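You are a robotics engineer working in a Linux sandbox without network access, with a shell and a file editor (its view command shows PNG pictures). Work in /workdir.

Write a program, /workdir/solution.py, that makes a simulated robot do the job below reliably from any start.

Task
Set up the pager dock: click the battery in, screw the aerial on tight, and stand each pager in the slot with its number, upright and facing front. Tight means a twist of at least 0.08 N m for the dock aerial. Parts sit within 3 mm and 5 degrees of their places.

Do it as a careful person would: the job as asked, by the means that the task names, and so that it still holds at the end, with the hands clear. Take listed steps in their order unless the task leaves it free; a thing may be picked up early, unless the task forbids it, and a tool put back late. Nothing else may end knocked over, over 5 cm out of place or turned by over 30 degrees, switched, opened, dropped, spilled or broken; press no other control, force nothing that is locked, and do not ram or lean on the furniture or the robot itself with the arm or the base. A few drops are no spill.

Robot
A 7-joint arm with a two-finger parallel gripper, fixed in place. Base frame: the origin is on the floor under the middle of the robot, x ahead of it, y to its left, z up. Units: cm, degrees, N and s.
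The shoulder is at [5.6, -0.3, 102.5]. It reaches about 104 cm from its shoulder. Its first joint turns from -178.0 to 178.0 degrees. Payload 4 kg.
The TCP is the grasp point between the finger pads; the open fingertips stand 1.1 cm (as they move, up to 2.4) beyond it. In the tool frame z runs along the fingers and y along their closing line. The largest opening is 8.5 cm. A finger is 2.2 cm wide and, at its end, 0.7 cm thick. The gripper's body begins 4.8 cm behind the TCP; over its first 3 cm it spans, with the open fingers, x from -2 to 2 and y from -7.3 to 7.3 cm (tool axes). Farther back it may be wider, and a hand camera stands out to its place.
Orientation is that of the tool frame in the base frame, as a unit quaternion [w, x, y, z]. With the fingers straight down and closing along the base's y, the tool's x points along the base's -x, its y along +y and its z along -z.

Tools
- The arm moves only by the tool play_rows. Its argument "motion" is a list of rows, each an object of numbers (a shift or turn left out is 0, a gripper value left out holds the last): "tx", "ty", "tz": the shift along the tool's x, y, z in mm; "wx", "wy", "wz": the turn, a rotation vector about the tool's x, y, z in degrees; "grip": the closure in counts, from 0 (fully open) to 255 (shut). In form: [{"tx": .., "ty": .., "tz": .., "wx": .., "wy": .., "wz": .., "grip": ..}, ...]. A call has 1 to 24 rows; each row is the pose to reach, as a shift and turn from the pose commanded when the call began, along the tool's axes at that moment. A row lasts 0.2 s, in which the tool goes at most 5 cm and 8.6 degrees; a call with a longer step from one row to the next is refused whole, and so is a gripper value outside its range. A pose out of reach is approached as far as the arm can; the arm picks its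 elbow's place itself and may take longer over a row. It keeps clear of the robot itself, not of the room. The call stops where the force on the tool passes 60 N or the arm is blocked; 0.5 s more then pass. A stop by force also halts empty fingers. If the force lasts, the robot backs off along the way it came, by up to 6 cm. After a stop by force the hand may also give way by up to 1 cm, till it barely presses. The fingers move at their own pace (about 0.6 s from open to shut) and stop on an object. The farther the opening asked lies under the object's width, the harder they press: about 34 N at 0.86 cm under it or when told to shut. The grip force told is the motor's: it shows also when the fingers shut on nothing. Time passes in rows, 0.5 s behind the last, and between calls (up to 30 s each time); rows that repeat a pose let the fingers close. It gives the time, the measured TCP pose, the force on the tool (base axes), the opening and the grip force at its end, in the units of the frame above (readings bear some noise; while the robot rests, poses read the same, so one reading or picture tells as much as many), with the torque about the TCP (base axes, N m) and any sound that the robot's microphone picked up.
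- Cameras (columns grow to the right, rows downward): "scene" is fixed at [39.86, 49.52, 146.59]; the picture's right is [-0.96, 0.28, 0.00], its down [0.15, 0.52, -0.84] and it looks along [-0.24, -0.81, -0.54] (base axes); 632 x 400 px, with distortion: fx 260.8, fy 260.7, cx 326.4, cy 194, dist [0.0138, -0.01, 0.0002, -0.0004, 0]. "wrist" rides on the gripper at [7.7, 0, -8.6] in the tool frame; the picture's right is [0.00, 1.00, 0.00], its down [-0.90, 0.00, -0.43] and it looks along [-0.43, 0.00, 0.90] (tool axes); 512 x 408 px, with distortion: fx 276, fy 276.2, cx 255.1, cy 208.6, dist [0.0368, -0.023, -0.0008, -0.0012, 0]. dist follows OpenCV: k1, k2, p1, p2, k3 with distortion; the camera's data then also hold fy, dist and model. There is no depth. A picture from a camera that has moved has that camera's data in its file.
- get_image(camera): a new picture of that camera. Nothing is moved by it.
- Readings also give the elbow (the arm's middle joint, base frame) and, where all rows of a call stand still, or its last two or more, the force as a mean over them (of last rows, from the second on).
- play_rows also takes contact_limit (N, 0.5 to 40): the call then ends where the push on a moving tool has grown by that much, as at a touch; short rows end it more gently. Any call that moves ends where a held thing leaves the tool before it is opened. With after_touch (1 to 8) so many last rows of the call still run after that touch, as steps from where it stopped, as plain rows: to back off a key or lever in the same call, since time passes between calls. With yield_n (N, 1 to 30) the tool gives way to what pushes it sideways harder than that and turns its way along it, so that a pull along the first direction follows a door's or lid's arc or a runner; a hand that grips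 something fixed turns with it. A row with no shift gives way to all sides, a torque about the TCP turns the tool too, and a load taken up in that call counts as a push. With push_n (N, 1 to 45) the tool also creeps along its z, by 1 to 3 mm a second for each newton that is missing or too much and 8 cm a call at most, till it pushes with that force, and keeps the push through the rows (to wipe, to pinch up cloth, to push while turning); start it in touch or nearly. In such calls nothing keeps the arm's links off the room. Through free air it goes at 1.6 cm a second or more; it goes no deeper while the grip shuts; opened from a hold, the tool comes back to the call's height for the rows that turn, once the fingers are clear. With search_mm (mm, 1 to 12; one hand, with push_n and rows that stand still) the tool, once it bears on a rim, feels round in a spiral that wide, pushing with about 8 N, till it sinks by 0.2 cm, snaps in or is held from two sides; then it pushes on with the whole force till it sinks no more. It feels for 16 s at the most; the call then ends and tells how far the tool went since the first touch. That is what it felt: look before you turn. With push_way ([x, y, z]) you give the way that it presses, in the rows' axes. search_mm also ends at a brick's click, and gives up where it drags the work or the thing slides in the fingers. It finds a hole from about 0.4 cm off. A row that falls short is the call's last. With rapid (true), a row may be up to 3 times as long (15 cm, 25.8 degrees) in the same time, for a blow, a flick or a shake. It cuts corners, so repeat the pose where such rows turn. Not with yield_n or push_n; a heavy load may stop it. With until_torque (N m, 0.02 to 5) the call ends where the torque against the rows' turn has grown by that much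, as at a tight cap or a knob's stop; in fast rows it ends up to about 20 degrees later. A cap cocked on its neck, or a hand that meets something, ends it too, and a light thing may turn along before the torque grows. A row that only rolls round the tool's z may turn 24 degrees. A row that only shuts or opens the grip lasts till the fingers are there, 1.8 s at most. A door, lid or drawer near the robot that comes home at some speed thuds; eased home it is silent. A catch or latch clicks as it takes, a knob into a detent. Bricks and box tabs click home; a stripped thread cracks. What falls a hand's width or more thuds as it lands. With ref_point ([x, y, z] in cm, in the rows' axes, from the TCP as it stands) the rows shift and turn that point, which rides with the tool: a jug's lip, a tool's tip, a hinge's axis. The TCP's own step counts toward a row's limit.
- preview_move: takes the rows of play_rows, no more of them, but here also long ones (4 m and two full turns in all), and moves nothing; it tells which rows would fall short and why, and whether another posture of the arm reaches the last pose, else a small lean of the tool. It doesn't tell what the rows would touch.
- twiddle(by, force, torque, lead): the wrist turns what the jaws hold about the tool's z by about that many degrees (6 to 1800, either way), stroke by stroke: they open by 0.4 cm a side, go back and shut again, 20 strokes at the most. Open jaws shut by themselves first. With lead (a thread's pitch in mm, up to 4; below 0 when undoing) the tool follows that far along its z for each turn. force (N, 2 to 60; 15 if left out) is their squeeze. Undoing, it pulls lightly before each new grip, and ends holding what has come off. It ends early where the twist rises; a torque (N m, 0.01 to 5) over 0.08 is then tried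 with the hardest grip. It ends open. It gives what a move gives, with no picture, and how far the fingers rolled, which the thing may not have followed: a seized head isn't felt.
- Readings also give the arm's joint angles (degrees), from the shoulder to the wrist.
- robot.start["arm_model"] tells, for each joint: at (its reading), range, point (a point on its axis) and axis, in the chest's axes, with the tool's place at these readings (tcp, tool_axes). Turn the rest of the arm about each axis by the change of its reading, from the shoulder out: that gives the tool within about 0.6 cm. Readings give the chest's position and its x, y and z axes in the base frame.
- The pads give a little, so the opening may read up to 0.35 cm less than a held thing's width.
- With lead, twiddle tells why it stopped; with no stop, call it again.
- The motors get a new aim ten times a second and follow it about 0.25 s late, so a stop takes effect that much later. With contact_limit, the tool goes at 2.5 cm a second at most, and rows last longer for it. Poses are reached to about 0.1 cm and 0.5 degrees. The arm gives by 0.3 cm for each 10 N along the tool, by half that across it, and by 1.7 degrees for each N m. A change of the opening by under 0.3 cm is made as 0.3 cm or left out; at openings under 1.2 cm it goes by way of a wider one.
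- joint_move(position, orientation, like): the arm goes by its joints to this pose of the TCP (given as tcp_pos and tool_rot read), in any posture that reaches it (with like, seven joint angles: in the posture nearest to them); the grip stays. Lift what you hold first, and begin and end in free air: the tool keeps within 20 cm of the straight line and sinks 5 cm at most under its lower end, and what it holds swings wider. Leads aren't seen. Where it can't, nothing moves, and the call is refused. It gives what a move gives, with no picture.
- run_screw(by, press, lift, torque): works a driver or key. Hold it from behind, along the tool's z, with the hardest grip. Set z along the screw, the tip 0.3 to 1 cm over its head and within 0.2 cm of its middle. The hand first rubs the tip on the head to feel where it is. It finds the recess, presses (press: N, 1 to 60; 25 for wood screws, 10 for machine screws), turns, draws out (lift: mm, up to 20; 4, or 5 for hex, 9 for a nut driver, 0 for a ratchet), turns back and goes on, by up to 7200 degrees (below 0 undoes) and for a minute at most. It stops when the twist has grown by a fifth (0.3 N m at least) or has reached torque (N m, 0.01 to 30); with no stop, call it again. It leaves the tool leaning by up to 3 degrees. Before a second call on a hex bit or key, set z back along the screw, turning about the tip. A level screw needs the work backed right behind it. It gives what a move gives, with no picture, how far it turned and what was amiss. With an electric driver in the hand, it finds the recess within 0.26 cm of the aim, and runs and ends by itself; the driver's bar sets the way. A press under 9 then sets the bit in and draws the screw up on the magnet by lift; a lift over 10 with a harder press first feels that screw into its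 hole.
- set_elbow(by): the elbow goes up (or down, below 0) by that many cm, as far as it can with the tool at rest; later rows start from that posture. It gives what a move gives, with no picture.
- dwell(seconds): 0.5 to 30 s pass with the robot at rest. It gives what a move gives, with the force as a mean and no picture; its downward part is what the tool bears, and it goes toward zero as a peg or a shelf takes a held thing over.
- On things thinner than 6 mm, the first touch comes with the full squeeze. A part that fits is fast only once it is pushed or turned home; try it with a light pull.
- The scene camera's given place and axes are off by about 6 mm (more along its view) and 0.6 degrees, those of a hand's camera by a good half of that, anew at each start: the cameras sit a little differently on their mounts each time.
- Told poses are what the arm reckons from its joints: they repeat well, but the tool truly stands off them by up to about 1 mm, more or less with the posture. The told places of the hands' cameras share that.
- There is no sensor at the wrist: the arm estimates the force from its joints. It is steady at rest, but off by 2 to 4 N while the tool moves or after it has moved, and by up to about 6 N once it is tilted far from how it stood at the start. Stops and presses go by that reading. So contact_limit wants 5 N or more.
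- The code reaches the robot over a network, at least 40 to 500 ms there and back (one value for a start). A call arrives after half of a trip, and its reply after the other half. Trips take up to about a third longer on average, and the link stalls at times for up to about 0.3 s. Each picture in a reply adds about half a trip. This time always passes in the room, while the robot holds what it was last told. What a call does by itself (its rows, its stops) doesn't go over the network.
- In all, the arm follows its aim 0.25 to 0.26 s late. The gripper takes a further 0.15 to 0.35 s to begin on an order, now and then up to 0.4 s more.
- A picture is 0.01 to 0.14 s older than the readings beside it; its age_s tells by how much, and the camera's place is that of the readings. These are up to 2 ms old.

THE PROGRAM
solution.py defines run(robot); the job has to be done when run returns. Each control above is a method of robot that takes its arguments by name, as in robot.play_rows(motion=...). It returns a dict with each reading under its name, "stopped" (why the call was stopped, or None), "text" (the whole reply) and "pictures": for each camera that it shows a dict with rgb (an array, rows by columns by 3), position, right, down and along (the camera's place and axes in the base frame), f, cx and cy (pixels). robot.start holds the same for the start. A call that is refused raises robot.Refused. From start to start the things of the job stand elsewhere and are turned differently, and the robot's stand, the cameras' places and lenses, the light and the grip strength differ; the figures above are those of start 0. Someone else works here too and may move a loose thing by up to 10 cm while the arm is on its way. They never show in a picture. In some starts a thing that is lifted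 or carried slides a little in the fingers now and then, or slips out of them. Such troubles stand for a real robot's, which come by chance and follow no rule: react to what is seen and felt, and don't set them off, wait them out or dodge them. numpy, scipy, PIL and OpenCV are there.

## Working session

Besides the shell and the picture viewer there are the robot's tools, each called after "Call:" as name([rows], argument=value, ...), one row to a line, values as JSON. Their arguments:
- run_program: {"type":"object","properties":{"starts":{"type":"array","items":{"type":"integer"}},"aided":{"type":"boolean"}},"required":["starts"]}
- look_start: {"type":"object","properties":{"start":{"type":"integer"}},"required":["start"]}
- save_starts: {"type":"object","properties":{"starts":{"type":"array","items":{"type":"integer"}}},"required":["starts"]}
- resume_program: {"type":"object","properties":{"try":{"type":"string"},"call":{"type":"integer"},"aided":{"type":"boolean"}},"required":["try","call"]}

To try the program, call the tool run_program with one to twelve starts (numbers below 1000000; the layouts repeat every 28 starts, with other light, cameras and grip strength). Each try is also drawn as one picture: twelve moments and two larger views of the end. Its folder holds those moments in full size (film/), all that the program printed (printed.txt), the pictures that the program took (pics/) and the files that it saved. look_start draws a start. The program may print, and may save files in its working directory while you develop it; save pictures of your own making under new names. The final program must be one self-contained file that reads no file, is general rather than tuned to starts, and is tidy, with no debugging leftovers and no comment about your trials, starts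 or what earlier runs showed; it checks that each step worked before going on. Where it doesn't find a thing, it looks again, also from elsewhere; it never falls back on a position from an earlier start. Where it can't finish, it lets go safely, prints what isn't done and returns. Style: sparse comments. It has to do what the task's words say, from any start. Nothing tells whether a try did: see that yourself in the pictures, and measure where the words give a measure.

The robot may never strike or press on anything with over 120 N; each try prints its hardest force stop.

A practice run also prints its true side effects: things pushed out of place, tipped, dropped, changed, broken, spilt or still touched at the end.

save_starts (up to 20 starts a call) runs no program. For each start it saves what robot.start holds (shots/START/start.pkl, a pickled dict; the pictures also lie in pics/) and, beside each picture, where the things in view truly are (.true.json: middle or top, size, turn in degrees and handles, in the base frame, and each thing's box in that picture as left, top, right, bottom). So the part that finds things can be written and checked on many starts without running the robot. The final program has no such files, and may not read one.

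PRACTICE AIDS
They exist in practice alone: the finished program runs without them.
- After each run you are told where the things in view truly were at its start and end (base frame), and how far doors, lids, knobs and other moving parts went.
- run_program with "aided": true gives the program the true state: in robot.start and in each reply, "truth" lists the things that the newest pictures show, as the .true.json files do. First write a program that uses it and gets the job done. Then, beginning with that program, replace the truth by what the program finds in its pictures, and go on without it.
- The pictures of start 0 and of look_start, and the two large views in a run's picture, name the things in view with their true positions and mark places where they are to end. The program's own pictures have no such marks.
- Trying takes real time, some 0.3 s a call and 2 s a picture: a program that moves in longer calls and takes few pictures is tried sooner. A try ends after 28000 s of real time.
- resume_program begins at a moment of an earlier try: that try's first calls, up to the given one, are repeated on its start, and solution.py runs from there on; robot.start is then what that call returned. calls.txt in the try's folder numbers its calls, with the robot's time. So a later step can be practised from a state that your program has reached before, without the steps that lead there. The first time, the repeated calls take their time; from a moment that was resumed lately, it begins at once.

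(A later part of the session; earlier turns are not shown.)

```bash
cd /workdir && cat src/e_find.py src/f_robot.py
```

```text
# ---------------------------------------------------------------- finding things in pictures

FLAT = (1.0, 1.0, 0, 0, 0, 5)
FREE = (1.0, 1.0, 1.0, 15, 15, 10)
FLIPS = [np.eye(4), turn(x=180), turn(y=180), turn(z=180)]


def shape_for(shape, view, T):
    return shape(view, T) if callable(shape) else shape


def refine(views, shape, T, slack=FLAT, reaches=(4, 3, 2, 2), others=(), axes=None, bloom=0.0):
    """Fits a thing's pose, moving it along the given axes (the room's, if none) about its origin."""
    A = pose(np.eye(3) if axes is None else axes[:3, :3], T[:3, 3])
    used = np.flatnonzero(slack)
    spread, rest = np.eye(6)[used], inv(A) @ T

    def moved(v):
        return A @ nudge(v @ spread) @ rest

    jobs = [(w, shape_for(shape, w, T), others, lambda v, w=w: (moved(v), w.cam))
            for w in views if w.inside(w.project(T[:3, 3]), -60)]
    v, share = fit(jobs, np.array(slack)[used], reaches, bloom) if jobs else (np.zeros(len(used)), 0.0)
    return moved(v), share


def label_corners(view):
    """The corners of every white label with a red bar above it."""
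    grey, found = view.layers[..., GREY], []
    bar = np.float32([[(x, 3.82) for x in np.linspace(-1.4, 1.4, 7)], [(x, 1.4) for x in (-1.3, 1.3, -1.2, 1.2, -1.1, 1.1, 1.3)]])
    for level in (0.6, 0.45, 0.8, 0.3, 1.0, 1.2, 0.2):
        for c in cv2.findContours((grey > level).astype(np.uint8), cv2.RETR_LIST, cv2.CHAIN_APPROX_SIMPLE)[0]:
            area = cv2.contourArea(c, oriented=True)
            if not 130 < -area < 40000:
                continue
            hull = cv2.convexHull(c, clockwise=True)
            quad = cv2.approxPolyDP(hull, 0.045 * cv2.arcLength(hull, True), True)[:, 0].astype(np.float32)
            if len(quad) != 4 or not 0.7 < -area / cv2.contourArea(quad) < 1.35:
                continue
            if any(np.linalg.norm(quad.mean(0) - q.mean(0)) < 4 for q in found):
                continue
            redness = []
            for k in range(4):
                H = cv2.getPerspectiveTransform(np.float32(LABEL[:, :2]), np.roll(quad, k, 0))
                c = view.sample(view.colour, cv2.perspectiveTransform(bar, H))
                red = np.median((c[..., 0] - c[..., 1]) / (c[..., 0] + 0.08), 1)
                redness.append(red[0] - red[1])
            if max(redness) > 0.13:
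                found.append(np.roll(quad, np.argmax(redness), 0))
    return found


def label_poses(view, quad):
    _, turns, shifts, _ = cv2.solvePnPGeneric(LABEL - 0.75 * UP, quad.astype(float), view.K, view.dist, flags=cv2.SOLVEPNP_IPPE)
    return [view.cam @ pose(cv2.Rodrigues(r)[0], t.ravel()) @ shift(z=-0.75) for r, t in zip(turns, shifts)]


def read_digit(view, T):
    """How well each of the digits 1 to 8 matches a pager's label."""
    ink = view.patch(T @ shift(z=0.75), np.linspace(-0.9, 0.9, 10), np.linspace(2.7, 0.1, 14))[..., GREY]
    return DIGIT_INK @ standardised(-ink)


def find_pagers(view, table=None):
    """The pose and digit match of each pager whose label shows."""
    found = []
    for quad in label_corners(view):
        T, share = None, 0.0
        if table is not None:
            X = view.on_level(quad, table + 1.5)
            if np.abs(np.linalg.norm(X - np.roll(X, 1, 0), axis=1) - 3.2).max() < 0.7:
                up = X[2] + X[3] - X[0] - X[1] + np.cross(UP, X[1] + X[2] - X[0] - X[3])
                T, share = refine([view], PAGER_FACE, shift(*X.mean(0)) @ turn(z=heading(up) - 90) @ shift(*-LABEL.mean(0)))
        if share < 0.75:
            for start in label_poses(view, quad):
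                loose, agree = refine([view], PAGER_FACE, start, (3, 3, 3, 20, 20, 20), (4, 3, 3, 2, 2))
                if agree > share + 0.15 * (T is not None and table is not None):
                    T, share = loose, agree
        if share > 0.55 and view.sees(apply(T, LABEL * [0.6, 1, 1])).all():
            digits = read_digit(view, T)
            if digits.max() > 0.65:
                found.append((T, digits))
    return found


def find_dock(view, table, least=0.45):
    """The dock's pose by its plan view, or None."""
    res, size = 0.5, 180
    plan = np.ones((46, 42, 2), np.float32) * np.float32([0.85, 0.9])
    x, y = np.meshgrid((np.arange(42) - 20.5) * res, (np.arange(46) - 22.5) * res)
    plan[(np.abs(x) < 9) & (np.abs(y) < 10)] = (1, 0)
    for cx, cy, a, b, shade in [(*c, 2.7, 1.3, 0.4) for c in SLOTS.values()] + [(*BAY, 3.2, 2.2, 0.5), (*BAY, 2.6, 1.6, 0.9)]:
        plan[(np.abs(x - cx) < a) & (np.abs(y - cy) < b), 0] = shade
    plan[np.hypot(x - STUD[0], y - STUD[1]) < 0.8] = (0.6, 1.5)
    centre = view.on_level(view.K[:2, 2] * [1, 0.8], table + 3)[0]
    axis = (np.arange(size) - (size - 1) / 2) * res
    layers = np.dstack([view.layers[..., GREY], 4 * view.layers[..., YELLOW]]).clip(-1, 1.3)
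    guesses = []
    for yaw in range(0, 360, 5):
        T = shift(*centre) @ turn(z=yaw)
        match = cv2.matchTemplate(view.patch(T, axis, axis, layers), plan, cv2.TM_CCOEFF_NORMED)
        _, score, _, (i, j) = cv2.minMaxLoc(match)
        guesses.append((score, T @ shift(axis[i] + 20.5 * res, axis[j] + 22.5 * res, -3)))
    score, T = max(guesses, key=lambda g: g[0])
    if score < least:
        return None
    T, share = max((refine([view], DOCK, T @ shift(y=dy), (2, 2, 2, 0, 0, 5), (7, 5, 4, 3, 2, 2)) for dy in (0, -1.2, 1.2)),
                   key=lambda f: f[1])
    return T if share > least and view.sees(apply(T, [(*STUD, 3), (*BAY, 3), (0, -4, 4)])).all() else None


def calibrate(views, dock, pagers, mount):
    """The hand camera's true mounting and the dock's pose, from the dock, the lying pagers and the open fingers."""
    def camera(w, v):
        return w.told @ mount @ nudge(v[:6])

    def dock_at(v):
        return dock @ shift(*v[6:9]) @ turn(z=v[9])

    def pager_at(k, v):
        x, y, yaw = v[10 + 3 * k:13 + 3 * k]
        return raised(pagers[k], v[8]) @ shift(x, y) @ turn(z=yaw)

    jobs = [(w, DOCK, (), lambda v, w=w: (dock_at(v), camera(w, v))) for w in views]
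    jobs += [(w.unblocked(), FINGERS, (), lambda v, w=w: (w.tool, camera(w, v))) for w in views]
    jobs += [(w, PAGER_FACE, (), lambda v, w=w, k=k: (pager_at(k, v), camera(w, v)))
             for w in views for k, T in enumerate(pagers) if w.sees(apply(T, LABEL)).all()]
    v, share = fit(jobs, [0.4] * 6 + [1, 1, 1, 2] + [1, 1, 2] * len(pagers), (4, 3, 2, 2) if pagers else (7, 5, 4, 3, 2, 2), 1.0)
    return mount @ nudge(v[:6]), dock_at(v), share


def blobs(mask, least):
    n, labels, stats, _ = cv2.connectedComponentsWithStats(mask.astype(np.uint8))
    return [np.argwhere(labels == k)[:, ::-1].astype(float) for k in range(1, n) if stats[k, cv2.CC_STAT_AREA] >= least]


def covered(view, boxes, grow=2):
    """The pixels that these boxes cover."""
    mask = np.zeros(view.rgb.shape[:2], np.uint8)
    for B, h in boxes:
        uv = view.project(apply(B, np.array(list(itertools.product((-1, 1), repeat=3))) * h))
        if (uv > -999).all():
            cv2.fillConvexPoly(mask, cv2.convexHull(np.round(uv).astype(np.int32)), 1)
    return cv2.dilate(mask, np.ones((2 * grow + 1,) * 2, np.uint8)) > 0


def seen_size(view, pixels, z):
    """The middle of a blob at height z, and its area across the line of sight."""
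    X = view.on_level(pixels.mean(0), z)[0]
    depth = (X - view.eye) @ view.cam[:3, 2]
    return X, len(pixels) * (depth / view.K[0, 0]) ** 2 * depth / np.linalg.norm(X - view.eye)


def distinct(guesses, gap):
    kept = []
    for T in guesses:
        if not any(within(T, K, gap, 30) for K in kept):
            kept.append(T)
    return kept


def lettering(views, T):
    """Above 0 where the battery's large lettering lies on its +z face the right way round, below 0 if turned about."""
    contrast = []
    for w in views:
        if unit(w.eye - T[:3, 3]) @ T[:3, 2] > 0.4 and w.sees(apply(T, rectangle((-2, 2), (-1, 1), 1.1))).all():
            c = w.patch(T @ shift(z=1.1), np.linspace(-2, 2, 25), np.array([0.5, 0.3, -0.3, -0.5]), w.colour)
            pale = (c[..., 0] / (c[..., 2] + 0.02)).mean(1)
            contrast.append(pale[:2].mean() - pale[2:].mean())
    return np.median(contrast) if contrast else 0.0


def by_lettering(views, T):
    return max((T @ F for F in FLIPS), key=lambda T: lettering(views, T))


def find_battery(views, table, others):
    """The battery's pose as it lies on the table, or None."""
    spots = []
    for w in views:
        c = w.colour
        mask = (c[..., 2] - c[..., 0] > 0.3 * c[..., 2] + 0.03) & ~covered(w, w.blockers)
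        for pixels in blobs(cv2.morphologyEx(mask.astype(np.uint8), cv2.MORPH_CLOSE, np.ones((7, 7))), 120):
            X, area = seen_size(w, pixels, table + 1.3)
            if 9 < area < 34:
                spots.append((w, shift(X[0], X[1], table)))
    best = (None, 0.6)
    for spot in distinct([T for _, T in spots], 1.5):
        first = next(w for w, T in spots if T is spot)
        for rest in (shift(z=1.1), shift(z=1.75) @ turn(x=90), shift(z=2.75) @ turn(y=90)):
            T, share = max((refine([first], BATTERY, spot @ turn(z=a) @ rest, (1, 1, 0, 0, 0, 20), (8, 6, 4, 2), others)
                            for a in range(0, 180, 30)), key=lambda f: f[1])
            if share > 0.5:
                best = max(best, refine(views, BATTERY, T, others=others), key=lambda f: f[1])
            if share > 0.8:
                break
    if best[0] is None:
        return None
    return by_lettering(views, best[0])


def find_aerial(views, table, others):
    """The aerial's pose as it stands or lies on the table, or None."""
    guesses = []
    for w in views:
        grey = w.layers[..., GREY]
        mask = (grey < 0.55 * cv2.morphologyEx(grey, cv2.MORPH_CLOSE, np.ones((61, 61)))) & ~covered(w, w.blockers + others, 3)
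        for pixels in blobs(mask, 80):
            X, area = seen_size(w, pixels, table + 1.5)
            if not 2.5 < area < 16:
                continue
            inner = np.zeros(mask.shape, np.uint8)
            inner[pixels[:, 1].astype(int), pixels[:, 0].astype(int)] = 1
            _, depth, _, thickest = cv2.minMaxLoc(cv2.distanceTransform(inner, cv2.DIST_L2, 5))
            base = w.on_level(np.array(thickest, float), table + 1.05)[0]
            if not 0.6 < depth * ((base - w.eye) @ w.cam[:3, 2]) / w.K[0, 0] < 1.6:
                continue
            tip = w.on_level(pixels[np.linalg.norm(pixels - thickest, axis=1).argmax()], table + 0.5)[0]
            spot = shift(base[0], base[1], table)
            guesses.append((w, spot))
            if 4.5 < np.linalg.norm(tip - base) < 7.5:
                guesses.append((w, spot @ turn(z=heading(tip - base) - 90) @ shift(y=-1.1) @ AERIAL_LYING))
    rough = [refine([w], aerial_shape, T, (1, 1, 0, 0, 0, 8 * (T[2, 2] < 0.5)), (5, 3, 2), others) for w, T in guesses]
    best = (None, 0.6)
    for T in distinct([T for T, share in sorted(rough, key=lambda f: -f[1]) if share > 0.55], 1)[:6]:
        best = max(best, refine(views, aerial_shape, T, (1, 1, 0, 0, 0, 5 * (T[2, 2] < 0.5)), others=others), key=lambda f: f[1])
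    return best[0]


def evidence(view, dock, things):
    """For each paint, a picture that is 1 where it shows on something unknown, -1 where it is missing, else 0."""
    (r, g, b), grey = np.moveaxis(view.colour, -1, 0), view.layers[..., GREY]
    plate, walls = covered(view, placed(dock, DOCK_BOXES[:1])), covered(view, placed(dock, DOCK.solids), 1)
    taken, tint = covered(view, view.blockers + things), cv2.blur((r - b) / (r + b + 0.1), (3, 3))
    red, blue = [cv2.morphologyEx(np.uint8(m), cv2.MORPH_CLOSE, np.ones((n, n))) > 0
                 for m, n in ((r - g > 0.25 * r + 0.03, 5), (b - r > 0.3 * b + 0.03, 9))]
    odd = (grey < 0.38) | red | (~plate & (tint < np.percentile(tint[grey > np.median(grey)], 70) - 0.055))
    table = np.zeros(grey.shape, np.uint8)
    bare = cv2.findNonZero(cv2.morphologyEx(np.uint8(~odd & ~taken | plate), cv2.MORPH_OPEN, np.ones((9, 9))))
    if bare is not None:
        cv2.fillConvexPoly(table, cv2.convexHull(bare), 1)
    maps = np.dstack([np.where(walls, 0, 2.0 * odd - 1) * table, np.where(red, 1, walls - 1), np.where(blue, 1, walls - 1)])
    return cv2.GaussianBlur(np.float32(maps * ~taken[..., None]), (0, 0), 1.5)


def likeness(sights, coat, poses):
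    """How much of a coat at each pose agrees with the evidence, less what doesn't; about 1.5 at best."""
    X, N = apply(poses, coat[:, :3]), coat[:, 3:6] @ poses[:, :3, :3].transpose(0, 2, 1)
    total = 0
    for view, maps in sights:
        uv = view.project(X)
        facing = np.maximum(0, coat[:, 6] * (N * unit(view.eye - poses[:, None, :3, 3])).sum(-1)) * coat[:, 6]
        total = total + (view.sample(maps, uv)[:, np.arange(len(coat)), coat[:, 7].astype(int)] * facing * view.inside(uv)).sum(1)
    return total / len(sights) / (np.linalg.norm(coat[coat[:, 6] > 0, 3:6], axis=1).sum() / 6)


def stirred(poses, steps, pivot):
    """Poses shifted and turned along the room's axes, about a point of their own."""
    T, D = poses @ shift(*pivot), nudge(steps)
    D[..., :3, :3], D[..., :3, 3] = D[..., :3, :3] @ T[..., :3, :3], D[..., :3, 3] + T[..., :3, 3]
    return D @ shift(*-pivot)


def climb(merit, spots, rests, pivot, rng):
    """The best poses that a random search finds, beginning with the pivot on each spot."""
    n = len(spots)
    poses = stirred(np.array(rests)[rng.integers(len(rests), size=n)], np.eye(6)[5] * rng.uniform(0, 360, (n, 1)), pivot)
    tilts = rng.normal(size=(n, 3)) * rng.choice([0, 30], (n, 1))
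    poses = stirred(poses, np.c_[spots - apply(poses, [pivot])[:, 0], tilts], pivot)
    merits, flips = merit(poses), np.array([shift(*pivot) @ F @ shift(*-pivot) for F in FLIPS])
    for count, size in zip(np.geomspace(40, 6, 20).astype(int), np.geomspace(1, 0.12, 20)):
        poses = poses[np.argsort(-merits)[:count], None]
        steps = rng.normal(size=(count, 28, 6)) * (rng.random((count, 28, 6)) < 0.5) * size * [1, 1, 1, 15, 15, 15]
        trials = np.concatenate([poses @ flips, stirred(poses, steps, pivot)], 1)
        merits = merit(trials.reshape(-1, 4, 4)).reshape(count, -1)
        poses, merits = trials[np.arange(count), merits.argmax(1)], merits.max(1)
    return poses[np.argsort(-merits)]


def find_stray(views, part, world, near):
    """The pose of a part that lies anyhow and on anything, within 20 cm of a spot; or None."""
    rng, step, pivot = np.random.default_rng(0), 0.6, part.points.mean(0)
    sights = [(w, evidence(w, world.dock, world.things(part))) for w in views]
    corner = np.r_[near[:2] - 21, world.table - 2]
    cells = corner + step * np.moveaxis(np.indices((70, 70, 28)), 0, -1)
    free = np.minimum(world.distance(cells, part), cells[..., 2] - world.table)
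    votes = np.array([w.sample(maps[..., int(part.coat[0, 7])], uv) * w.inside(uv)
                      for w, maps in sights for uv in [w.project(cells.reshape(70, -1, 3))]]).reshape(len(views), -1)
    chance = (votes.min(0) > -0.3) * (votes.sum(0) > 1) * (free.ravel() > 0.3) * np.exp(-free.ravel() / 2)
    if not chance.any():
        return None
    probes, dark = skin(part.boxes, 2.3), world.dark(part)

    def merit(poses):
        at = np.moveaxis((apply(poses, probes) - corner) / step, -1, 0)
        gap = ndimage.map_coordinates(free, at, order=1, mode="nearest").min(1)
        return likeness(sights, part.coat, poses) - 0.4 * np.maximum(np.abs(gap) - 0.15, 0) - 0.02 * (poses[:, 2, 3] - world.table)

    fits = []
    spots = cells.reshape(-1, 3)[rng.choice(chance.size, 3000, p=chance / chance.sum())]
    for T in distinct(climb(merit, spots, part.rests, pivot, rng), 0.5)[:3]:
        T, share = refine(views, part.shape, T, FREE, (6, 4, 3, 2, 2), dark)
        T = part.orient(views, T)
        rest = max(part.rests, key=lambda R: R[2, :3] @ T[2, :3])
        swing = Rotation.align_vectors([UP], [T[:3, :3] @ rest[2, :3]])[0].as_rotvec(degrees=True)
        level = stirred(T, np.r_[0, 0, 0, swing], pivot)
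        level, agree = refine(views, part.shape, raised(level, world.table + rest[2, 3] - level[2, 3]), others=dark)
        fits += [(S, merit(S[None])[0], share, bonus) for S, share, bonus in ((T, share, 0), (level, agree, 0.15))]
    T, like, share, _ = max(fits, key=lambda f: sum(f[1:]))
    log("stray", part.name, np.round([f[1:3] for f in fits], 2).tolist())
    return T if like > 0.25 and like + share > 1.1 else None


def standing_points(a, b, table, known):
    """Points above the table that two views, a sideways step apart, agree on."""
    K, size = a.K, a.rgb.shape[1::-1]
    right = unit(b.eye - a.eye)
    down = unit(np.cross(a.cam[:3, 2], right))
    R = np.c_[right, down, np.cross(right, down)]
    flat, free = [], []
    for w in (a, b):
        maps = cv2.initUndistortRectifyMap(K, w.dist, R.T @ w.cam[:3, :3], K, size, cv2.CV_32FC1)
        flat.append(np.pad(cv2.remap(np.uint8(np.clip(w.colour * 170, 0, 255)), *maps, cv2.INTER_LINEAR), ((0, 0), (128, 0), (0, 0))))
        free.append(cv2.remap(np.uint8(~covered(w, w.blockers + known, 5)), *maps, cv2.INTER_NEAREST) > 0)
    matcher = cv2.StereoSGBM_create(0, 128, 7, P1=600, P2=4000, disp12MaxDiff=1, uniquenessRatio=15, speckleWindowSize=120, speckleRange=1)
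    shifts = matcher.compute(*flat)[:, 128:] / 16
    left, right = [f[:, 128:].astype(np.float32).mean(2) for f in flat]
    v, u = np.mgrid[:size[1], :size[0]].astype(np.float32)
    there = np.float32(u - shifts)
    other = cv2.remap(right, there, v, cv2.INTER_LINEAR)

    def spread(p, q):
        return cv2.blur(p * q, (9, 9)) - cv2.blur(p, (9, 9)) * cv2.blur(q, (9, 9))

    agree = spread(left, other) / np.sqrt(np.maximum(spread(left, left) * spread(other, other), 1))
    good = ((shifts > 5) & (agree > 0.9) & (np.abs(cv2.Sobel(left, cv2.CV_32F, 1, 0)) > 25) & free[0] & (there > 6)
            & (u < size[0] - 6) & (cv2.remap(np.uint8(free[1]), there, v, cv2.INTER_NEAREST) > 0))
    depth = K[0, 0] * np.linalg.norm(b.eye - a.eye) / shifts[good]
    X = a.eye + (np.c_[u[good], v[good], np.ones(len(depth))] @ inv(K).T * depth[:, None]) @ R.T
    return X[(X[:, 2] > table + 2) & (depth < 70)]


# ---------------------------------------------------------------- the robot's controls

def between(A, B, s):
    v = offset(A, B)
    return A @ nudge(v * s)


def route_poses(route, step, swing):
    """Poses along straight legs, at most step (cm) and swing (degrees) apart, without the first."""
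    out = []
    for A, B in zip(route, route[1:]):
        d, a = apart(A, B)
        n = max(1, int(np.ceil(max(d / step, a / swing) - 1e-6)))
        out += [between(A, B, (k + 1) / n) for k in range(n)]
    return out


def counts(width):
    return int(round(np.clip(255 * (1 - width / FULL_OPEN), 0, 255)))


class Arm:
    def __init__(self, robot):
        self.robot, self.kin, self.mount = robot, Kinematics(robot.start), np.eye(4)
        self.note(robot.start)
        self.lens = inv(self.T) @ View(robot.start["pictures"]["wrist"]).told

    def note(self, reply, goal=None, touching=False):
        """Takes in a reply; tells whether the goal was reached. The aim is the pose that rows count from."""
        w, x, y, z = reply["tool_rot"]
        self.T = pose(Rotation.from_quat([x, y, z, w]).as_matrix(), reply["tcp_pos"])
        self.q, self.width, self.reply = np.array(reply["joint angles"]), reply["width"], reply
        self.aim = self.T
        if goal is None or "now the measured one" in reply["text"]:
            return False
        sag = self.T[2, 3] - goal[2, 3]
        if within(self.T, raised(goal, sag), 0.4 if touching else 0.2, 1.8):
            self.aim = raised(goal, sag * (abs(sag) > 0.1))
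        return not reply["stopped"] and within(self.T, goal, 0.5, 2)

    def heard(self, sound):
        return any(line.startswith("heard") and sound in line for line in self.reply["text"].splitlines())

    def look(self):
        view = View(self.robot.get_image(camera="wrist")["pictures"]["wrist"], self.mount)
        self.T = view.tool = view.told @ inv(self.lens)
        hand = finger_boxes(self.width) + knuckle_boxes(self.width) + HAND_BODY[:1]
        view.blockers = placed(self.T, [(B, h + 0.2) for B, h in hand])
        return view

    def rows(self, poses):
        keys = ("tx", "ty", "tz", "wx", "wy", "wz")
        return [dict(zip(keys, (offset(self.aim, P) * [10, 10, 10, 1, 1, 1]).tolist())) for P in poses]

    def reaches(self, route):
        poses = route_poses([self.aim, *route], 100, 100)
        return not self.robot.preview_move(motion=self.rows(poses)).get("would fall short")

    def glide(self, *route, step=2.0, swing=6.0, **options):
        """Goes along straight legs; tells whether the last pose was reached."""
        poses = route_poses([self.aim, *route], step, swing)
        for _ in range(4 + len(poses) // 24):
            piece, width = poses[:24], self.width
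            if self.note(self.robot.play_rows(motion=self.rows(piece), **options), piece[-1], bool(options)):
                poses = poses[24:]
            elif "held" in (self.reply["stopped"] or "") and abs(self.width - width) < 0.3:
                poses = poses[np.argmin([np.dot(apart(self.T, P), (1 / step, 1 / swing)) for P in piece]):]
            else:
                break
            if not poses:
                return True
        return False

    def steer(self, *route, width=None):
        """Rows round something fixed, which may hold the tool off its aim."""
        poses = route_poses([self.aim, *route], 2, 8) or [self.aim]
        rows = self.rows(poses) if width is None else [{"grip": counts(width)}]
        self.note(self.robot.play_rows(motion=rows))
        if self.reply["stopped"] or not within(self.T, poses[-1], 1.0, 4):
            raise Trouble("the hand can't follow its way")
        self.aim = poses[-1]

    def settle(self, T):
        for _ in range(2):
            if not within(self.aim, T, 0.03, 0.3):
                self.glide(T, step=0.5)

    def rise(self, h):
        return self.glide(raised(self.aim, h), step=1)

    def lower(self, T, force=7, step=0.2):
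        return self.glide(T, step=step, contact_limit=force)

    def grip(self, width):
        self.note(self.robot.play_rows(motion=[{"grip": counts(width)}]), self.aim, True)

    def press(self, force, seconds, **options):
        """Pushes straight down."""
        down = (-self.aim[2, :3]).tolist()
        self.note(self.robot.play_rows(motion=[{}] * int(5 * seconds), push_n=force, push_way=down, **options), self.aim, True)

    def swing_to(self, T, like):
        x, y, z, w = Rotation.from_matrix(T[:3, :3]).as_quat()
        try:
            return self.note(self.robot.joint_move(position=T[:3, 3].tolist(), orientation=[w, x, y, z], like=like.tolist()), T)
        except self.robot.Refused:
            return False
```

```bash
cd /workdir && cat src/g_world.py
```

```text
# ---------------------------------------------------------------- what is known of the table

Grasp = namedtuple("Grasp", "G width cost final")  # G: the tool's pose in the part's frame
Move = namedtuple("Move", "grasp to final")
SPARES = (1.5, 1.1, 0.7)  # how much wider than a part the fingers open
HOVER = 7.0
AMPLE = 3.0


def pinches(frame, width, level, spots, leans, cost=0.0, final=False):
    """Grasps that close along the frame's x and come from its +z side, the fingertips down to the level."""
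    grasps = []
    for (k, y), lean, flip in itertools.product(enumerate(spots), leans, (0, 180)):
        corner = 1.1 * np.sin(np.radians(lean))
        tips = frame @ shift(0, y - corner, level + abs(corner)) @ turn(x=-lean) @ HAND_DOWN @ turn(z=flip)
        grasps.append(Grasp(tips @ shift(z=-tip_reach(width)), width, cost + 0.3 * k + abs(lean) / 40, final))
    return grasps


class Part:
    """A thing to be put in. Its seats are poses on the dock; it meets their rim when it is `lead` above them."""

    def __init__(self, name, boxes, shape, coat, grasps, rests, seats, lead):
        self.name, self.boxes, self.shape, self.coat, self.grasps = name, boxes, shape, coat, grasps
        self.rests, self.seats, self.lead = rests, seats, lead
        self.points = skin(boxes, 0.75)
        self.T, self.sure, self.seated, self.done, self.tried = None, False, False, False, []
        self.number, self.orient = None, lambda views, T: T  # orient: chooses among poses of the same outline


def pager(number):
    over, slot = turn(y=180), shift(*SLOTS[number], PLATE_TOP + 4.6) @ turn(x=90)
    grasps = pinches(np.eye(4), 4.5, -0.5, (1.5, 3.0, 0.2), (25, 30, 35, 40, 45, 55), final=True)
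    grasps += pinches(np.eye(4), 4.5, -0.5, (0, 2.5, -2.5, 3.8, -3.8), (0, 15, -15, -30, -45))
    grasps += pinches(over, 4.5, -0.5, (1.5, 3.0), (30, 40, 50, 60), 0.5, final=True)
    grasps += pinches(over, 4.5, -0.5, (0, 2.5, -2.5, 3.8, -3.8), (0, 20, -20, -40))
    grasps += pinches(turn(x=-90), 4.5, 2.4, (0,), (0, 20, -20), 1.0, final=True)
    grasps += pinches(turn(x=90), 4.5, 2.4, (0,), (0, 25, -25), 1.0)
    grasps += [g for s in (90, -90) for g in pinches(turn(y=s), 1.5, -0.3, (2.0,), (0, 30, 45, 60), 1.0)]
    rests = [shift(z=0.75), shift(z=0.75) @ over, shift(z=2.25) @ turn(y=90), shift(z=2.25) @ turn(y=-90), shift(z=4.6) @ turn(x=90)]
    part = Part(f"pager {number}", PAGER_BOXES, pager_shape, PAGER_COAT, grasps, rests, [slot], SLEEVE_TOP - PLATE_TOP)
    part.number = number
    return part


def battery():
    grasps = []
    for yaw, width in ((0, 5.5), (90, 3.5)):
        grasps += pinches(turn(z=yaw), width, -0.15, (0,), (0, 12, -12, 22, -22, 32, -32), final=True)
        for side in (0, 180):
            grasps += pinches(turn(x=side) @ turn(z=yaw), width, -0.8, (0,), (0, 30, -30, 45, -45, 60, -60), 0.2)
    rests = [shift(z=1.1), shift(z=1.75) @ turn(x=90), shift(z=1.75) @ turn(x=-90), shift(z=1.1) @ turn(x=180)]
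    part = Part("battery", BATTERY_BOXES, BATTERY, BATTERY_COAT, grasps, rests, [shift(*BAY, PLATE_TOP + 1.1)], BAY_TOP - PLATE_TOP)
    part.orient = by_lettering
    return part


def aerial():
    spins = [turn(z=a) for a in range(0, 360, 30)]
    grasps = [g for R in spins[:6] for g in pinches(R, 2.2, 0.35, (0,), (0, 15, -15, 30, -30, 45, -45), final=True)]
    grasps += pinches(turn(x=90), 2.2, -0.62, (1.1,), (0, -20, -40))
    grasps += pinches(turn(x=90), 2.2, -0.62, (1.8,), (12, 20, 28, 35, 45, 55))
    seats = [shift(*STUD, THREAD[0]) @ R for R in spins]
    part = Part("aerial", AERIAL_BOXES, aerial_shape, AERIAL_COAT, grasps, [np.eye(4), AERIAL_LYING], seats, STUD_TOP - THREAD[0])
    part.orient = lambda views, T: T @ turn(z=heading(T[2]) + 90)
    return part


@functools.lru_cache(None)
def hand_points(width):
    """Points on the hand and the wrist, and the margin that each is to keep."""
    wrist = [box((-4.5, 4.5), (-4.5, 4.5), (-36, -16))]
    groups = ((finger_boxes(width), 0.6, 0.1), (knuckle_boxes(width), 1.1, 0.25), (HAND_BODY, 1.3, 0.5), (wrist, 2.3, 0.8))
    points = [skin(boxes, step) for boxes, step, _ in groups]
    points[-1][:, :2] = 4.6 * unit(points[-1][:, :2])
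    margins = np.repeat([g[2] for g in groups], [len(p) for p in points])
    points = np.concatenate(points)
    outer = box_distance(points, [b for g in groups for b in g[0]]) > -0.05
    return points[outer], margins[outer]


class World:
    def __init__(self, unknown_below):
        self.unknown_below, self.table, self.dock, self.clutter, self.top = unknown_below, None, None, None, None
        self.battery, self.aerial = battery(), aerial()
        self.pagers = {n: pager(n) for n in SLOTS}
        self.parts = [self.battery, self.aerial, *self.pagers.values()]

    def solids(self, *skip):
        groups = [placed(p.T, p.boxes) for p in self.parts if p.T is not None and p not in skip]
        return groups + ([placed(self.dock, DOCK_BOXES)] if self.dock is not None else [])

    def boxes(self, *skip):
        return [b for group in self.solids(*skip) for b in group]

    def things(self, *skip):
        return [b for group in self.solids(*skip)[:-1] for b in group]

    def dark(self, *skip):
        """The boxes of all that stands out from the table and from the dock's plate."""
        return self.things(*skip) + placed(self.dock, DOCK_BOXES[1:-1])

    def map_clutter(self, points):
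        """Whatever stands above the table counts as solid down to it."""
        size = (140, 140, 48)
        self.corner = np.r_[self.dock[:2, 3] - 70, self.table]
        points = points[box_distance(points, self.boxes()) > 1.2]
        if len(points):
            points = points[cKDTree(points).query_ball_point(points, 1.0, return_length=True) >= 12]
        cells = np.round(points - self.corner).astype(int)
        cells = cells[((cells >= 0) & (cells < size)).all(1)]
        height = np.zeros(size[:2])
        np.maximum.at(height, (cells[:, 0], cells[:, 1]), cells[:, 2] + 1)
        height[0, 0] = 1
        self.clutter = ndimage.distance_transform_edt(np.arange(size[2]) >= height[..., None]).astype(np.float32)
        self.unknown_below = -np.inf

    def distance(self, X, *skip):
        """From points to the nearest thing on the table."""
        flat = X.reshape(-1, 3)
        d = np.minimum(flat[:, 2] - self.unknown_below, 3 * AMPLE)
        if self.clutter is not None:
            d = np.minimum(d, ndimage.map_coordinates(self.clutter, (flat - self.corner).T, order=1, mode="nearest") - 1.2)
        for boxes in self.solids(*skip):
            reach = np.linalg.norm(boxes[0][1]) + 2 * AMPLE + 2
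            near = np.flatnonzero(((flat - boxes[0][0][:3, 3]) ** 2).sum(1) < reach ** 2)
            d[near] = np.minimum(d[near], box_distance(flat[near], boxes))
        return d.reshape(X.shape[:-1])

    def room(self, poses, width, *skip, load=None):
        """The clearance that the hand, with its load of points, has to spare at each pose."""
        points, margins = hand_points(round(width, 1))
        if load is not None:
            points, margins = np.r_[points, load], np.r_[margins, np.zeros(len(load))]
        X = apply(np.reshape(poses, (-1, 4, 4)), points)
        spare = self.distance(X, *skip) - margins
        if self.table is not None:
            above = X[..., 2] - self.table - margins
            spare = np.minimum(spare, np.where((margins > 0.2) | (above < 0), above, AMPLE))
        return spare.min(1)


class Planner:
    """Chooses grasps, and resting places on the way where one grasp won't do."""

    def __init__(self, world, kin):
        self.world, self.kin = world, kin

    def strain(self, poses):
        """How awkward each pose is for the arm (inf: out of reach, or a link meets something)."""
        q, cost = self.kin.postures(poses)
        best = cost.argmin(1)
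        rows = np.arange(len(best))
        links = self.kin.links(q[rows, best])[1]
        return np.where(self.world.distance(links[:, 4:16]).min(1) > 6, cost[rows, best], np.inf)

    def passage(self, starts, ends):
        """The cost, beyond their own strain, of going from each of the poses to its end."""
        (p, a), (q, b) = self.kin.postures(starts), self.kin.postures(ends)
        a, b = [np.minimum(c, 99) - np.minimum(c, 99).min(1, keepdims=True) for c in (a, b)]
        p, q = p[:, :, None], q[:, None]
        way = (np.abs(p - q).max(-1) / 140) ** 2 + 3 * (p[..., 5] * q[..., 5] < 0)
        return np.minimum((a[:, :, None] + b[:, None] + way).min((1, 2)), 4)

    def rate(self, part, T, grasps):
        """The cost of coming down on, or leaving, the part at T with each grasp."""
        poses = np.array([T @ g.G for g in grasps]).reshape(-1, 4, 4)
        cost = np.where(poses[:, 2, 2] < -0.25, 0.0, np.inf)
        live = np.flatnonzero(np.isfinite(cost))
        if len(live):
            cost[live] = np.maximum(self.strain(poses[live]), self.strain(raised(poses[live], HOVER)))
        for width in {g.width for g in grasps}:
            for spare, h in ((SPARES[-1], 0), (0, 0), (SPARES[-1], 2), (SPARES[-1], 4.5), (SPARES[-1], HOVER)):
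                live = [i for i, g in enumerate(grasps) if g.width == width and cost[i] < 6]
                if live:
                    room = self.world.room(raised(poses[live], h), width + spare, part)
                    cost[live] += np.where(room > 0, np.maximum(0, 1 - room / 0.8) * 0.7, np.inf)
        return np.where(cost < 6, cost, np.inf)

    def opening(self, part, T, width):
        """The widest opening for which there is room on the way down to the tool pose T."""
        poses = [raised(T, h) for h in (0, 2, 4.5, HOVER)]
        return next((width + s for s in SPARES if self.world.room(poses, width + s, part).min() > 0.1), width + SPARES[-1])

    def spots(self, part, rest):
        """Free places where the part can rest on the table, the handiest first."""
        world = self.world
        low, high = world.top.min(0), world.top.max(0)
        xy = [p for p in itertools.product(np.arange(low[0], high[0], 3.0), np.arange(low[1], high[1], 3.0))
              if cv2.pointPolygonTest(world.top, p, True) > 2]
        facing = heading(world.dock[:3, 0])
        poses = np.array([shift(*p, world.table) @ turn(z=facing + a) @ rest for p in xy for a in range(0, 360, 30)])
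        X = apply(poses, skin(part.boxes, 2.3))
        room = world.distance(X, part).min(1)
        outside = -np.array([min(cv2.pointPolygonTest(world.top, tuple(p), True) for p in x[::3, :2]) for x in X])
        effort = np.array([np.dot(apart(part.T, S), (0.03, 0.004)) for S in poses]) + np.maximum(0, 1 - room / 4)
        return [(effort[i], poses[i]) for i in np.argsort(effort) if room[i] > 1.5 and outside[i] < 0.5]

    def stopovers(self, part, ahead, wanted, thorough=False):
        """The cost from holding the part with each wanted grasp to its seat, with one more stop on the table, and that stop."""
        grasps, bias = part.grasps, np.array([g.cost for g in part.grasps])
        costs, stops = np.full(len(grasps), np.inf), [None] * len(grasps)
        for k, rest in enumerate(part.rests):
            upper = [(rest @ g.G)[2, 2] < -0.35 and apply(rest @ g.G, hand_points(g.width)[0])[:, 2].min() > 0 for g in grasps]
            first = np.array([j for j in wanted if upper[j]][:30], int)
            then = [j for j in np.argsort(ahead + bias) if upper[j] and np.isfinite(ahead[j])][:14]
            spots, hits = self.spots(part, rest) if len(first) and then else [], 0
            for effort, S in spots[:60] + spots[60::max(1, len(spots) // 150) | 1]:
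                onward = (self.rate(part, S, [grasps[j] for j in then]) + (ahead + bias)[then]).min()
                if np.isfinite(onward):
                    cost = self.rate(part, S, [grasps[j] for j in first]) + onward + effort + 1 + 2 * (k > 0)
                    for j, c in zip(first, cost):
                        costs[j], stops[j] = min((costs[j], stops[j]), (c, S), key=lambda f: f[0])
                    hits += np.isfinite(cost).any()
                if hits >= 25:
                    break
            if hits >= 25 and not thorough:
                break
        return costs, stops

    def next_move(self, part):
        """The grasp to take now, and the part's next pose: in its seat, or on the table. None if it is hemmed in."""
        grasps, bias = part.grasps, np.array([g.cost for g in part.grasps])
        here = self.rate(part, part.T, grasps) + bias
        for T in part.tried:
            here += [2 * within(T, part.T @ g.G, 4, 18) for g in grasps]
        if not np.isfinite(here).any():
            return None
        finals = [i for i, g in enumerate(grasps) if g.final]
        seats = [self.world.dock @ S for S in part.seats]
        there = np.full((len(seats), len(grasps)), np.inf)
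        there[:, finals] = [self.rate(part, S, [grasps[i] for i in finals]) for S in seats]
        K, I = np.unravel_index(np.argsort((here + there).ravel())[:120], there.shape)
        held = np.array([g.G for g in grasps])
        costs = (here + there)[K, I] + self.passage(part.T @ held[I], np.array(seats)[K] @ held[I])
        k, i, direct, ahead = K[costs.argmin()], I[costs.argmin()], costs.min(), there.min(0)
        for _ in range(3 * (direct > 6)):
            costs, stops = self.stopovers(part, ahead, np.argsort(here)[:np.isfinite(here).sum()])
            for j in np.flatnonzero(np.isfinite(costs)):
                costs[j] += self.passage(part.T @ held[j], stops[j] @ held[j])[0]
            j = (here + costs).argmin()
            if here[j] + costs[j] < direct + 3:
                return Move(grasps[j], stops[j], False)
            if np.isfinite(direct):
                break
            ahead = np.minimum(ahead, self.stopovers(part, ahead, [j for j in np.argsort(bias) if np.isinf(ahead[j])], True)[0])
        return Move(grasps[i], part.seats[k], True) if np.isfinite(direct) else None

    def drag(self, part):
        """Tool poses between which the shut fingertips, bearing on a hemmed-in part, draw it clear."""
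        world, X = self.world, apply(part.T, part.points)
        middle = X.mean(0)
        top = np.r_[middle[:2], X[np.linalg.norm((X - middle)[:, :2], axis=1) < 1, 2].max()]
        tools = np.array([shift(*top) @ turn(z=a) @ turn(x=lean) @ HAND_DOWN @ shift(z=-tip_reach(0) - lean / 50)
                          for lean in (0, 20) for a in range(0, 360, 30)])
        least, ways = min(world.distance(X, part).min(), 0.2) - 0.15, []
        for angle, length in itertools.product(range(0, 360, 20), (2.5, 4, 6)):
            way = length * turn(z=angle)[:3, 0]
            room = world.distance(X + np.linspace(0, 1, 9)[:, None, None] * way, part).min(1)
            if room.min() > least and cv2.pointPolygonTest(world.top, tuple((middle + way)[:2]), True) > 0:
                ways.append((length / 6 - min(room[-1], 2), shift(*way)))
        for _, D in sorted(ways, key=lambda f: f[0])[:12]:
            cost = sum(np.where(world.room(T, 0, part) > 0, self.strain(T), np.inf) for T in (raised(tools, HOVER), tools, D @ tools))
            if np.isfinite(cost).any() and np.isfinite(self.rate(part, D @ part.T, part.grasps)).any():
                return tools[cost.argmin()], D @ tools[cost.argmin()]
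        raise Cramped(f"no room for the hand at the {part.name}")

    def stroke(self, part):
        """Tool poses, 15 degrees apart, for one clockwise stroke on the aerial."""
        grasps, best = pinches(np.eye(4), 2.2, 0.4, (0,), (0, 10, 20, 30, 40)), (np.inf, None)
        spins = [self.world.dock @ part.seats[0] @ turn(z=-a) for a in range(0, 360, 15)]
        costs = np.array([self.rate(part, S, grasps) for S in spins]) + [g.cost for g in grasps]
        for (steps, extra), k in itertools.product(((6, 0), (4, 1), (2, 3)), range(len(spins))):
            run = (k + np.arange(steps + 1)) % len(spins)
            cost = costs[run].max(0) + extra
            best = min(best, (cost.min(), [spins[j] @ grasps[cost.argmin()].G for j in run]), key=lambda f: f[0])
        if best[1] is None:
            raise Trouble("no room to turn the aerial")
        return best[1]
```

```bash
cd /workdir && sed -n 1,280p src/h_job.py
```

```text
# ---------------------------------------------------------------- moving about and looking

CAMERA_DOWN = turn(x=180)  # looking down, the picture's top towards +y


class Scout:
    def __init__(self, robot):
        self.arm = Arm(robot)
        self.world = World(self.arm.T[2, 3] - 3)
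        self.plan = Planner(self.world, self.arm.kin)
        self.held, self.hold = None, None  # hold: the tool's pose in the held part's frame

    def room(self, poses):
        load = None if self.held is None else apply(inv(self.hold), self.held.points)
        room = self.world.room(poses, self.arm.width, self.held, load=load)
        if self.world.table is not None:
            points = hand_points(round(self.arm.width, 1))[0] if load is None else load
            room = np.minimum(room, apply(np.reshape(poses, (-1, 4, 4)), points)[..., 2].min(1) - self.world.table)
        return room

    def clear(self, A, B, least):
        return self.room([A] + route_poses([A, B], 1.0, 3.0)).min() >= least

    def lifts(self, target, heights):
        """Pairs of poses above the tool and the target, with a free way up and down."""
        start = self.arm.T
        low, ends = min(start[2, 3], target[2, 3]), np.minimum(self.room([start, target]), 0)
        for h in heights if ends[1] > -0.3 else ():
            A, B = [raised(T, max(0, low + h - T[2, 3])) for T in (start, target)]
            if not (self.clear(start, A, ends[0] - 0.4) and self.clear(B, target, ends[1] - 0.1)):
                return
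            yield A, B

    def follow(self, *route):
        if all(within(self.arm.aim, T, 0.03, 0.3) for T in route):
            return True
        if not self.arm.glide(*route) and self.arm.reply["stopped"]:
            raise Trouble("the arm was stopped on its way")
        return within(self.arm.T, route[-1], 0.6, 3)

    def travel(self, target, *onward):
        """Goes to the target over whatever is in the way, in a posture that serves the onward poses too."""
        ways = (self.by_joints, self.by_rows) if self.held is None else (self.by_rows, self.by_joints)
        return any(way(target, *onward) for way in ways) or (bool(onward) and self.travel(target, *onward[:len(onward) // 2]))

    def reach(self, target, *onward):
        """Travels to the target, if need be by way of an open place."""
        if self.travel(target, *onward):
            return True
        spots = apply(self.world.dock, list(itertools.product((0, -8, 8), (-16, -8), (14, 20))))
        poses = [pose(self.arm.T[:3, :3], p) for p in spots]
        return any(self.by_rows(T) for T, room in zip(poses, self.room(poses)) if room > 2.5) and self.travel(target, *onward)

    def by_rows(self, target, *onward):
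        for A, B in self.lifts(target, (0, 2, 4, 7, 10, 14, 19, 25, 32)):
            if self.clear(A, B, 1.0 if self.held is None else 1.7):
                return self.arm.reaches([A, B, target, *onward]) and self.follow(A, B, target)
        return False

    def by_joints(self, target, *onward):
        for A, B in self.lifts(target, (0, 4, 8, 12, 17, 24, 32)):
            posture = self.posture(A, B, target, *onward) if self.room([A, B]).min() > 2.2 else None
            if posture is not None:
                self.follow(A)
                if self.swings(self.arm.q, posture) and self.arm.swing_to(B, posture):
                    return self.follow(target)
                if self.arm.reply["stopped"]:
                    raise Trouble("the arm was stopped on its way")
        return False

    def posture(self, start, *poses):
        """Joint angles for the first of the poses that lead on well to the others, or None."""
        arm = self.arm
        q, cost = arm.kin.postures(np.array(poses))
        total = cost[-1]
        for k in reversed(range(len(poses) - 1)):
            total = cost[k] + (total + np.abs(q[k][:, None] - q[k + 1]).max(-1) / 60).min(1)
        total = total + np.abs(q[0] - arm.q).max(1) / 200
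        now = arm.kin.near(start, arm.q)
        return next((q[0, i] for i in np.argsort(total)[:8] if total[i] < total.min() + 1.5 and self.swings(now, q[0, i])), None)

    def swings(self, q, goal):
        """Whether the joints can go straight from one posture to the other."""
        poses, links = self.arm.kin.links(np.linspace(q, goal, 8 + int(np.abs(goal - q).max() / 2.5)))
        way = poses[:, :3, 3]
        stray = cKDTree(np.linspace(way[0], way[-1], 30)).query(way)[0].max()
        sink = way[[0, -1], 2].min() - way[:, 2].min()
        return stray < 18 and sink < 4.5 and self.room(poses).min() > 1.6 and self.world.distance(links[:, 4:]).min() > 6

    def look_at(self, spot, distance, side=0, tilt=10, rolls=(0, 180, 90, -90)):
        """A picture of the spot from about that distance and side of the dock, or None."""
        arm, facing = self.arm, heading(self.world.dock[:3, 0])
        options = np.array(list(itertools.product((0, 4, 9, 15), (0, 25, -25, 55, -55), (0, -12, 12, -25), rolls)))
        poses = np.array([shift(*spot) @ turn(z=facing + side + a) @ turn(x=tilt + b) @ shift(z=distance + d) @ turn(z=roll)
                          @ turn(x=-10) @ CAMERA_DOWN @ inv(arm.lens) for d, a, b, roll in options])
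        cost = np.abs(options) @ [1 / 4, 1 / 30, 1 / 15, 0] + [apart(arm.T, T)[1] / 90 for T in poses] + self.plan.strain(poses)
        order = np.argsort(cost)[:min(80, np.isfinite(cost).sum())]
        for T in poses[order][self.room(poses[order]) > 2][:4] if len(order) else ():
            if self.travel(T):
                return arm.look()
        return None

    def find_dock(self):
        arm, world = self.arm, self.world
        seen = [T[:3, 3] for T, _ in find_pagers(View(arm.robot.start["pictures"]["wrist"]))]
        bearing = heading((np.mean(seen, 0) if seen else arm.T[:3, 3]) - arm.kin.shoulder)
        height = max(arm.T[2, 3] + 4, np.median(seen, 0)[2] + 35) if seen else arm.T[2, 3] + 13
        for side, lean in itertools.product((0, -25, 25, -55, 55, -90, 90), (35, 20)):
            T = shift(*arm.kin.shoulder[:2], height) @ turn(z=bearing + side - 90) @ shift(y=42) @ turn(x=lean) @ HAND_DOWN
            if not self.travel(T):
                continue
            view = arm.look()
            seen += [T[:3, 3] for T, _ in find_pagers(view)]
            dock = find_dock(view, np.median(seen, 0)[2] - 0.75) if seen else None
            if dock is not None:
                world.dock, world.table = dock, dock[2, 3]
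                return view
        raise Trouble("the dock isn't to be seen")

    def sweep(self):
        """Pairs of pictures, a step apart, from high above the dock and both its sides."""
        pairs = []
        for x in sorted((-20, -3, 12), key=lambda x: np.linalg.norm(apply(self.world.dock, (x, 0, 0)) - self.arm.T[:3, 3])):
            T = self.world.dock @ shift(x, -7, 43) @ CAMERA_DOWN @ inv(self.arm.lens)
            if self.travel(T):
                first = self.arm.look()
                if self.arm.glide(self.arm.T @ shift(y=4.5)):
                    pairs.append((first, self.arm.look()))
        if not pairs:
            raise Trouble("the hand can't get above the dock")
        return pairs

    def recalibrate(self, views):
        arm, world = self.arm, self.world
        lying = [p.T for p in world.pagers.values() if p.T is not None and p.T[2, 2] > 0.9999]
        mount, dock, share = calibrate(views, world.dock, lying, arm.mount)
        if share < 0.4:
            raise Trouble("the pictures of the dock don't agree")
        for part in world.parts:
            part.T = None if part.T is None else raised(part.T, dock[2, 3] - world.table)
        arm.mount, world.dock, world.table = mount, dock, dock[2, 3]
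        for view in views:
            view.cam, view.pagers = view.told @ mount, None

    def survey(self):
        world = self.world
        views = [self.find_dock()]
        pairs = self.sweep()
        views += [view for pair in pairs for view in pair]
        self.recalibrate(views)
        self.identify(views)
        world.map_clutter(np.concatenate([standing_points(a, b, world.table, world.boxes()) for a, b in pairs]))
        middle = apply(world.dock, (0, -3, 3))
        close = [self.look_at(middle, 25, side, tilt, [roll]) for side, tilt, roll in ((40, 15, 0), (-40, 15, 0), (0, 20, 180))]
        views += [view for view in close if view]
        self.recalibrate(views)
        self.identify(views)
        self.search(world.parts, apply(world.dock, (0, -17, 0)))
        world.top = cv2.convexHull(np.float32(skin(world.boxes(), 20)[:, :2]))[:, 0]

    def identify(self, views):
        """Gives their poses to the loose pagers whose labels show, and to the parts that are missing."""
        world, groups = self.world, []
        for view in views:
            view.pagers = find_pagers(view, world.table) if view.pagers is None else view.pagers
            for T, digits in view.pagers:
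                group = next((g for g in groups if apart(g[0][0], T)[0] < 2), None)
                if group is None:
                    groups.append(group := [])
                group.append((T, digits, view))
        groups = [g for g in groups if len(g) > 1 or g[0][0][2, 2] > 0.9999]
        scores = np.reshape([np.mean([f[1] for f in g], 0) for g in groups], (-1, 8))
        for i, n in zip(*linear_sum_assignment(-scores)):
            part, T = world.pagers[n + 1], max((f[0] for f in groups[i]), key=lambda T: T[2, 2])
            if not part.seated and scores[i, n] > max(0.8, scores[i].max() - 0.05):
                part.T = refine([f[2] for f in groups[i]], PAGER_FACE, T, FLAT if T[2, 2] > 0.9999 else FREE)[0]
        for part, finder in ((world.battery, find_battery), (world.aerial, find_aerial)):
            if part.T is None:
                part.T = finder(views, world.table, world.dark())

    def search(self, parts, near):
        """Looks round a spot, and then all round the dock, until the parts are found."""
        world, views = self.world, []
        near = np.r_[near[:2], world.table]
        stations = [(near, 0, 12), (near, 60, 28), (near, -60, 28), (near, 160, 25)]
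        for tilt, side in ((15, 0), (30, 40)):
            spots = apply(world.dock, [(x, y, 0) for x in (-26, -9, 9, 20) for y in (-16, 2)])
            stations += [(p, side * np.sign(x), tilt) for p, x in zip(spots, apply(inv(world.dock), spots)[:, 0])]
        for spot, side, tilt in stations:
            if all(p.T is not None for p in parts):
                return
            view = self.look_at(spot, 29, side, tilt)
            if view is None:
                continue
            views.append(view)
            if len(views) > 1:
                self.identify(views[-3:])
            missing = [p for p in parts if p.T is None]
            seeing = [w for w in views if w.sees(spot[None])[0]][-5:]
            for part in missing if len(seeing) > 2 else ():
                if part.number is None or sum(p.number is not None for p in missing) == 1:
                    part.T = find_stray(seeing, part, world, spot)

    def refit_dock(self, view):
        world = self.world
        T, share = refine([view], DOCK, world.dock, FLAT, (8, 5, 3, 2, 2), world.things())
        if share < 0.5:
            found = find_dock(view, world.table, 0.3)
            if found is not None:
                T, share = max((T, share + 0.1), refine([view], DOCK, found, others=world.things()), key=lambda f: f[1])
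        log("dock", np.round(offset(world.dock, T)[[0, 1, 5]], 2), round(share, 2))
        if share < 0.45:
            return False
        T = between(world.dock, T, np.clip(np.dot(apart(world.dock, T), (1, 0.2)) / 0.4, 0.4, 1))
        for part in world.parts:
            if part.seated:
                part.T = T @ inv(world.dock) @ part.T
        world.dock = T
        return True

    def inspect(self, part):
        """Refits the dock, and gives how far the part stands above its seat; None if it isn't there."""
        world = self.world
        for side, tilt in ((0, 27), (45, 30), (-45, 30), (0, 10)):
            view = self.look_at(apply(world.dock, part.seats[0][:3, 3] * [0.5, 0.5, 0] + 4 * UP), 25, side, tilt)
            if view is None or not self.refit_dock(view):
                continue
            S = world.dock @ part.seats[0]
            T, share = max((refine([view], part.shape, raised(S, h), (0.1, 0.1, 0.5, 2, 2, 0), (6, 4, 2, 2), world.dark(part))
                            for h in np.arange(-0.2, part.lead + 0.3, 0.6)), key=lambda f: f[1])
            log("seat", part.name, np.round(offset(pose(world.dock[:3, :3], S[:3, 3]), pose(T[:3, :3] @ part.seats[0][:3, :3].T, T[:3, 3])), 2), round(share, 2))
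            height, named = T[2, 3] - S[2, 3], part.number in (None, read_digit(view, T).argmax() + 1)
            if share > 0.65 and named and height > -0.7 and within(raised(S, height), T, 0.35, 5):
                return height
        return None

    def locate(self, part, near):
        """Finds out whether the part is in its seat, and where it is if not."""
        was, part.T, part.seated = part.T, None, False
        by_seat = np.linalg.norm((near - apply(self.world.dock, part.seats[0][:3, 3]))[:2]) < 5
        height = self.inspect(part) if by_seat else None
        S = self.world.dock @ part.seats[0]
        if height is None:
            self.search([part], near)
        else:
            part.T = raised(S, height)
        if part.T is not None:
            part.seated = part.T[2, 3] < S[2, 3] + 0.28 and within(S, part.T, 0.35 if height is None else 1, 5)
            part.sure = was is not None and within(was, part.T, 0.5, 5)


# ---------------------------------------------------------------- the job

HOPS = [(0, 0), (0, 0), (0, 0.13), (0, -0.13), (0.12, 0), (-0.12, 0), (0, 0.26), (0, -0.26),
        (0.18, 0.18), (-0.18, -0.18), (0.18, -0.18), (-0.18, 0.18), (0, 0)]


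def log(*a):
    LOG.append(" ".join(str(x) for x in a))


LOG = []


class Job(Scout):
    def sight(self, part):
        """Refits the part below the open fingers."""
        view, spins = self.arm.look(), part is self.world.aerial and part.T[2, 2] > 0.9
        T, share = refine([view], part.shape, part.T, (1, 1, 0, 0, 0, 0 if spins else 5), (8, 5, 3, 2), self.world.dark(part))
        log("sight", np.round(offset(part.T, T)[[0, 1, 5]], 2), round(share, 2))
        if share > (0.55 if part.T[2, 2] > 0.9 else 0.4):
            part.T = T
        elif not part.sure:
            raise Trouble(f"the {part.name} isn't where it was")

    def reach_for(self, part, T, width, *onward):
        """Brings the open fingers above the tool pose T."""
        opening = self.plan.opening(part, T, width)
        if self.arm.width > opening + 0.3:
            self.arm.grip(opening)
```

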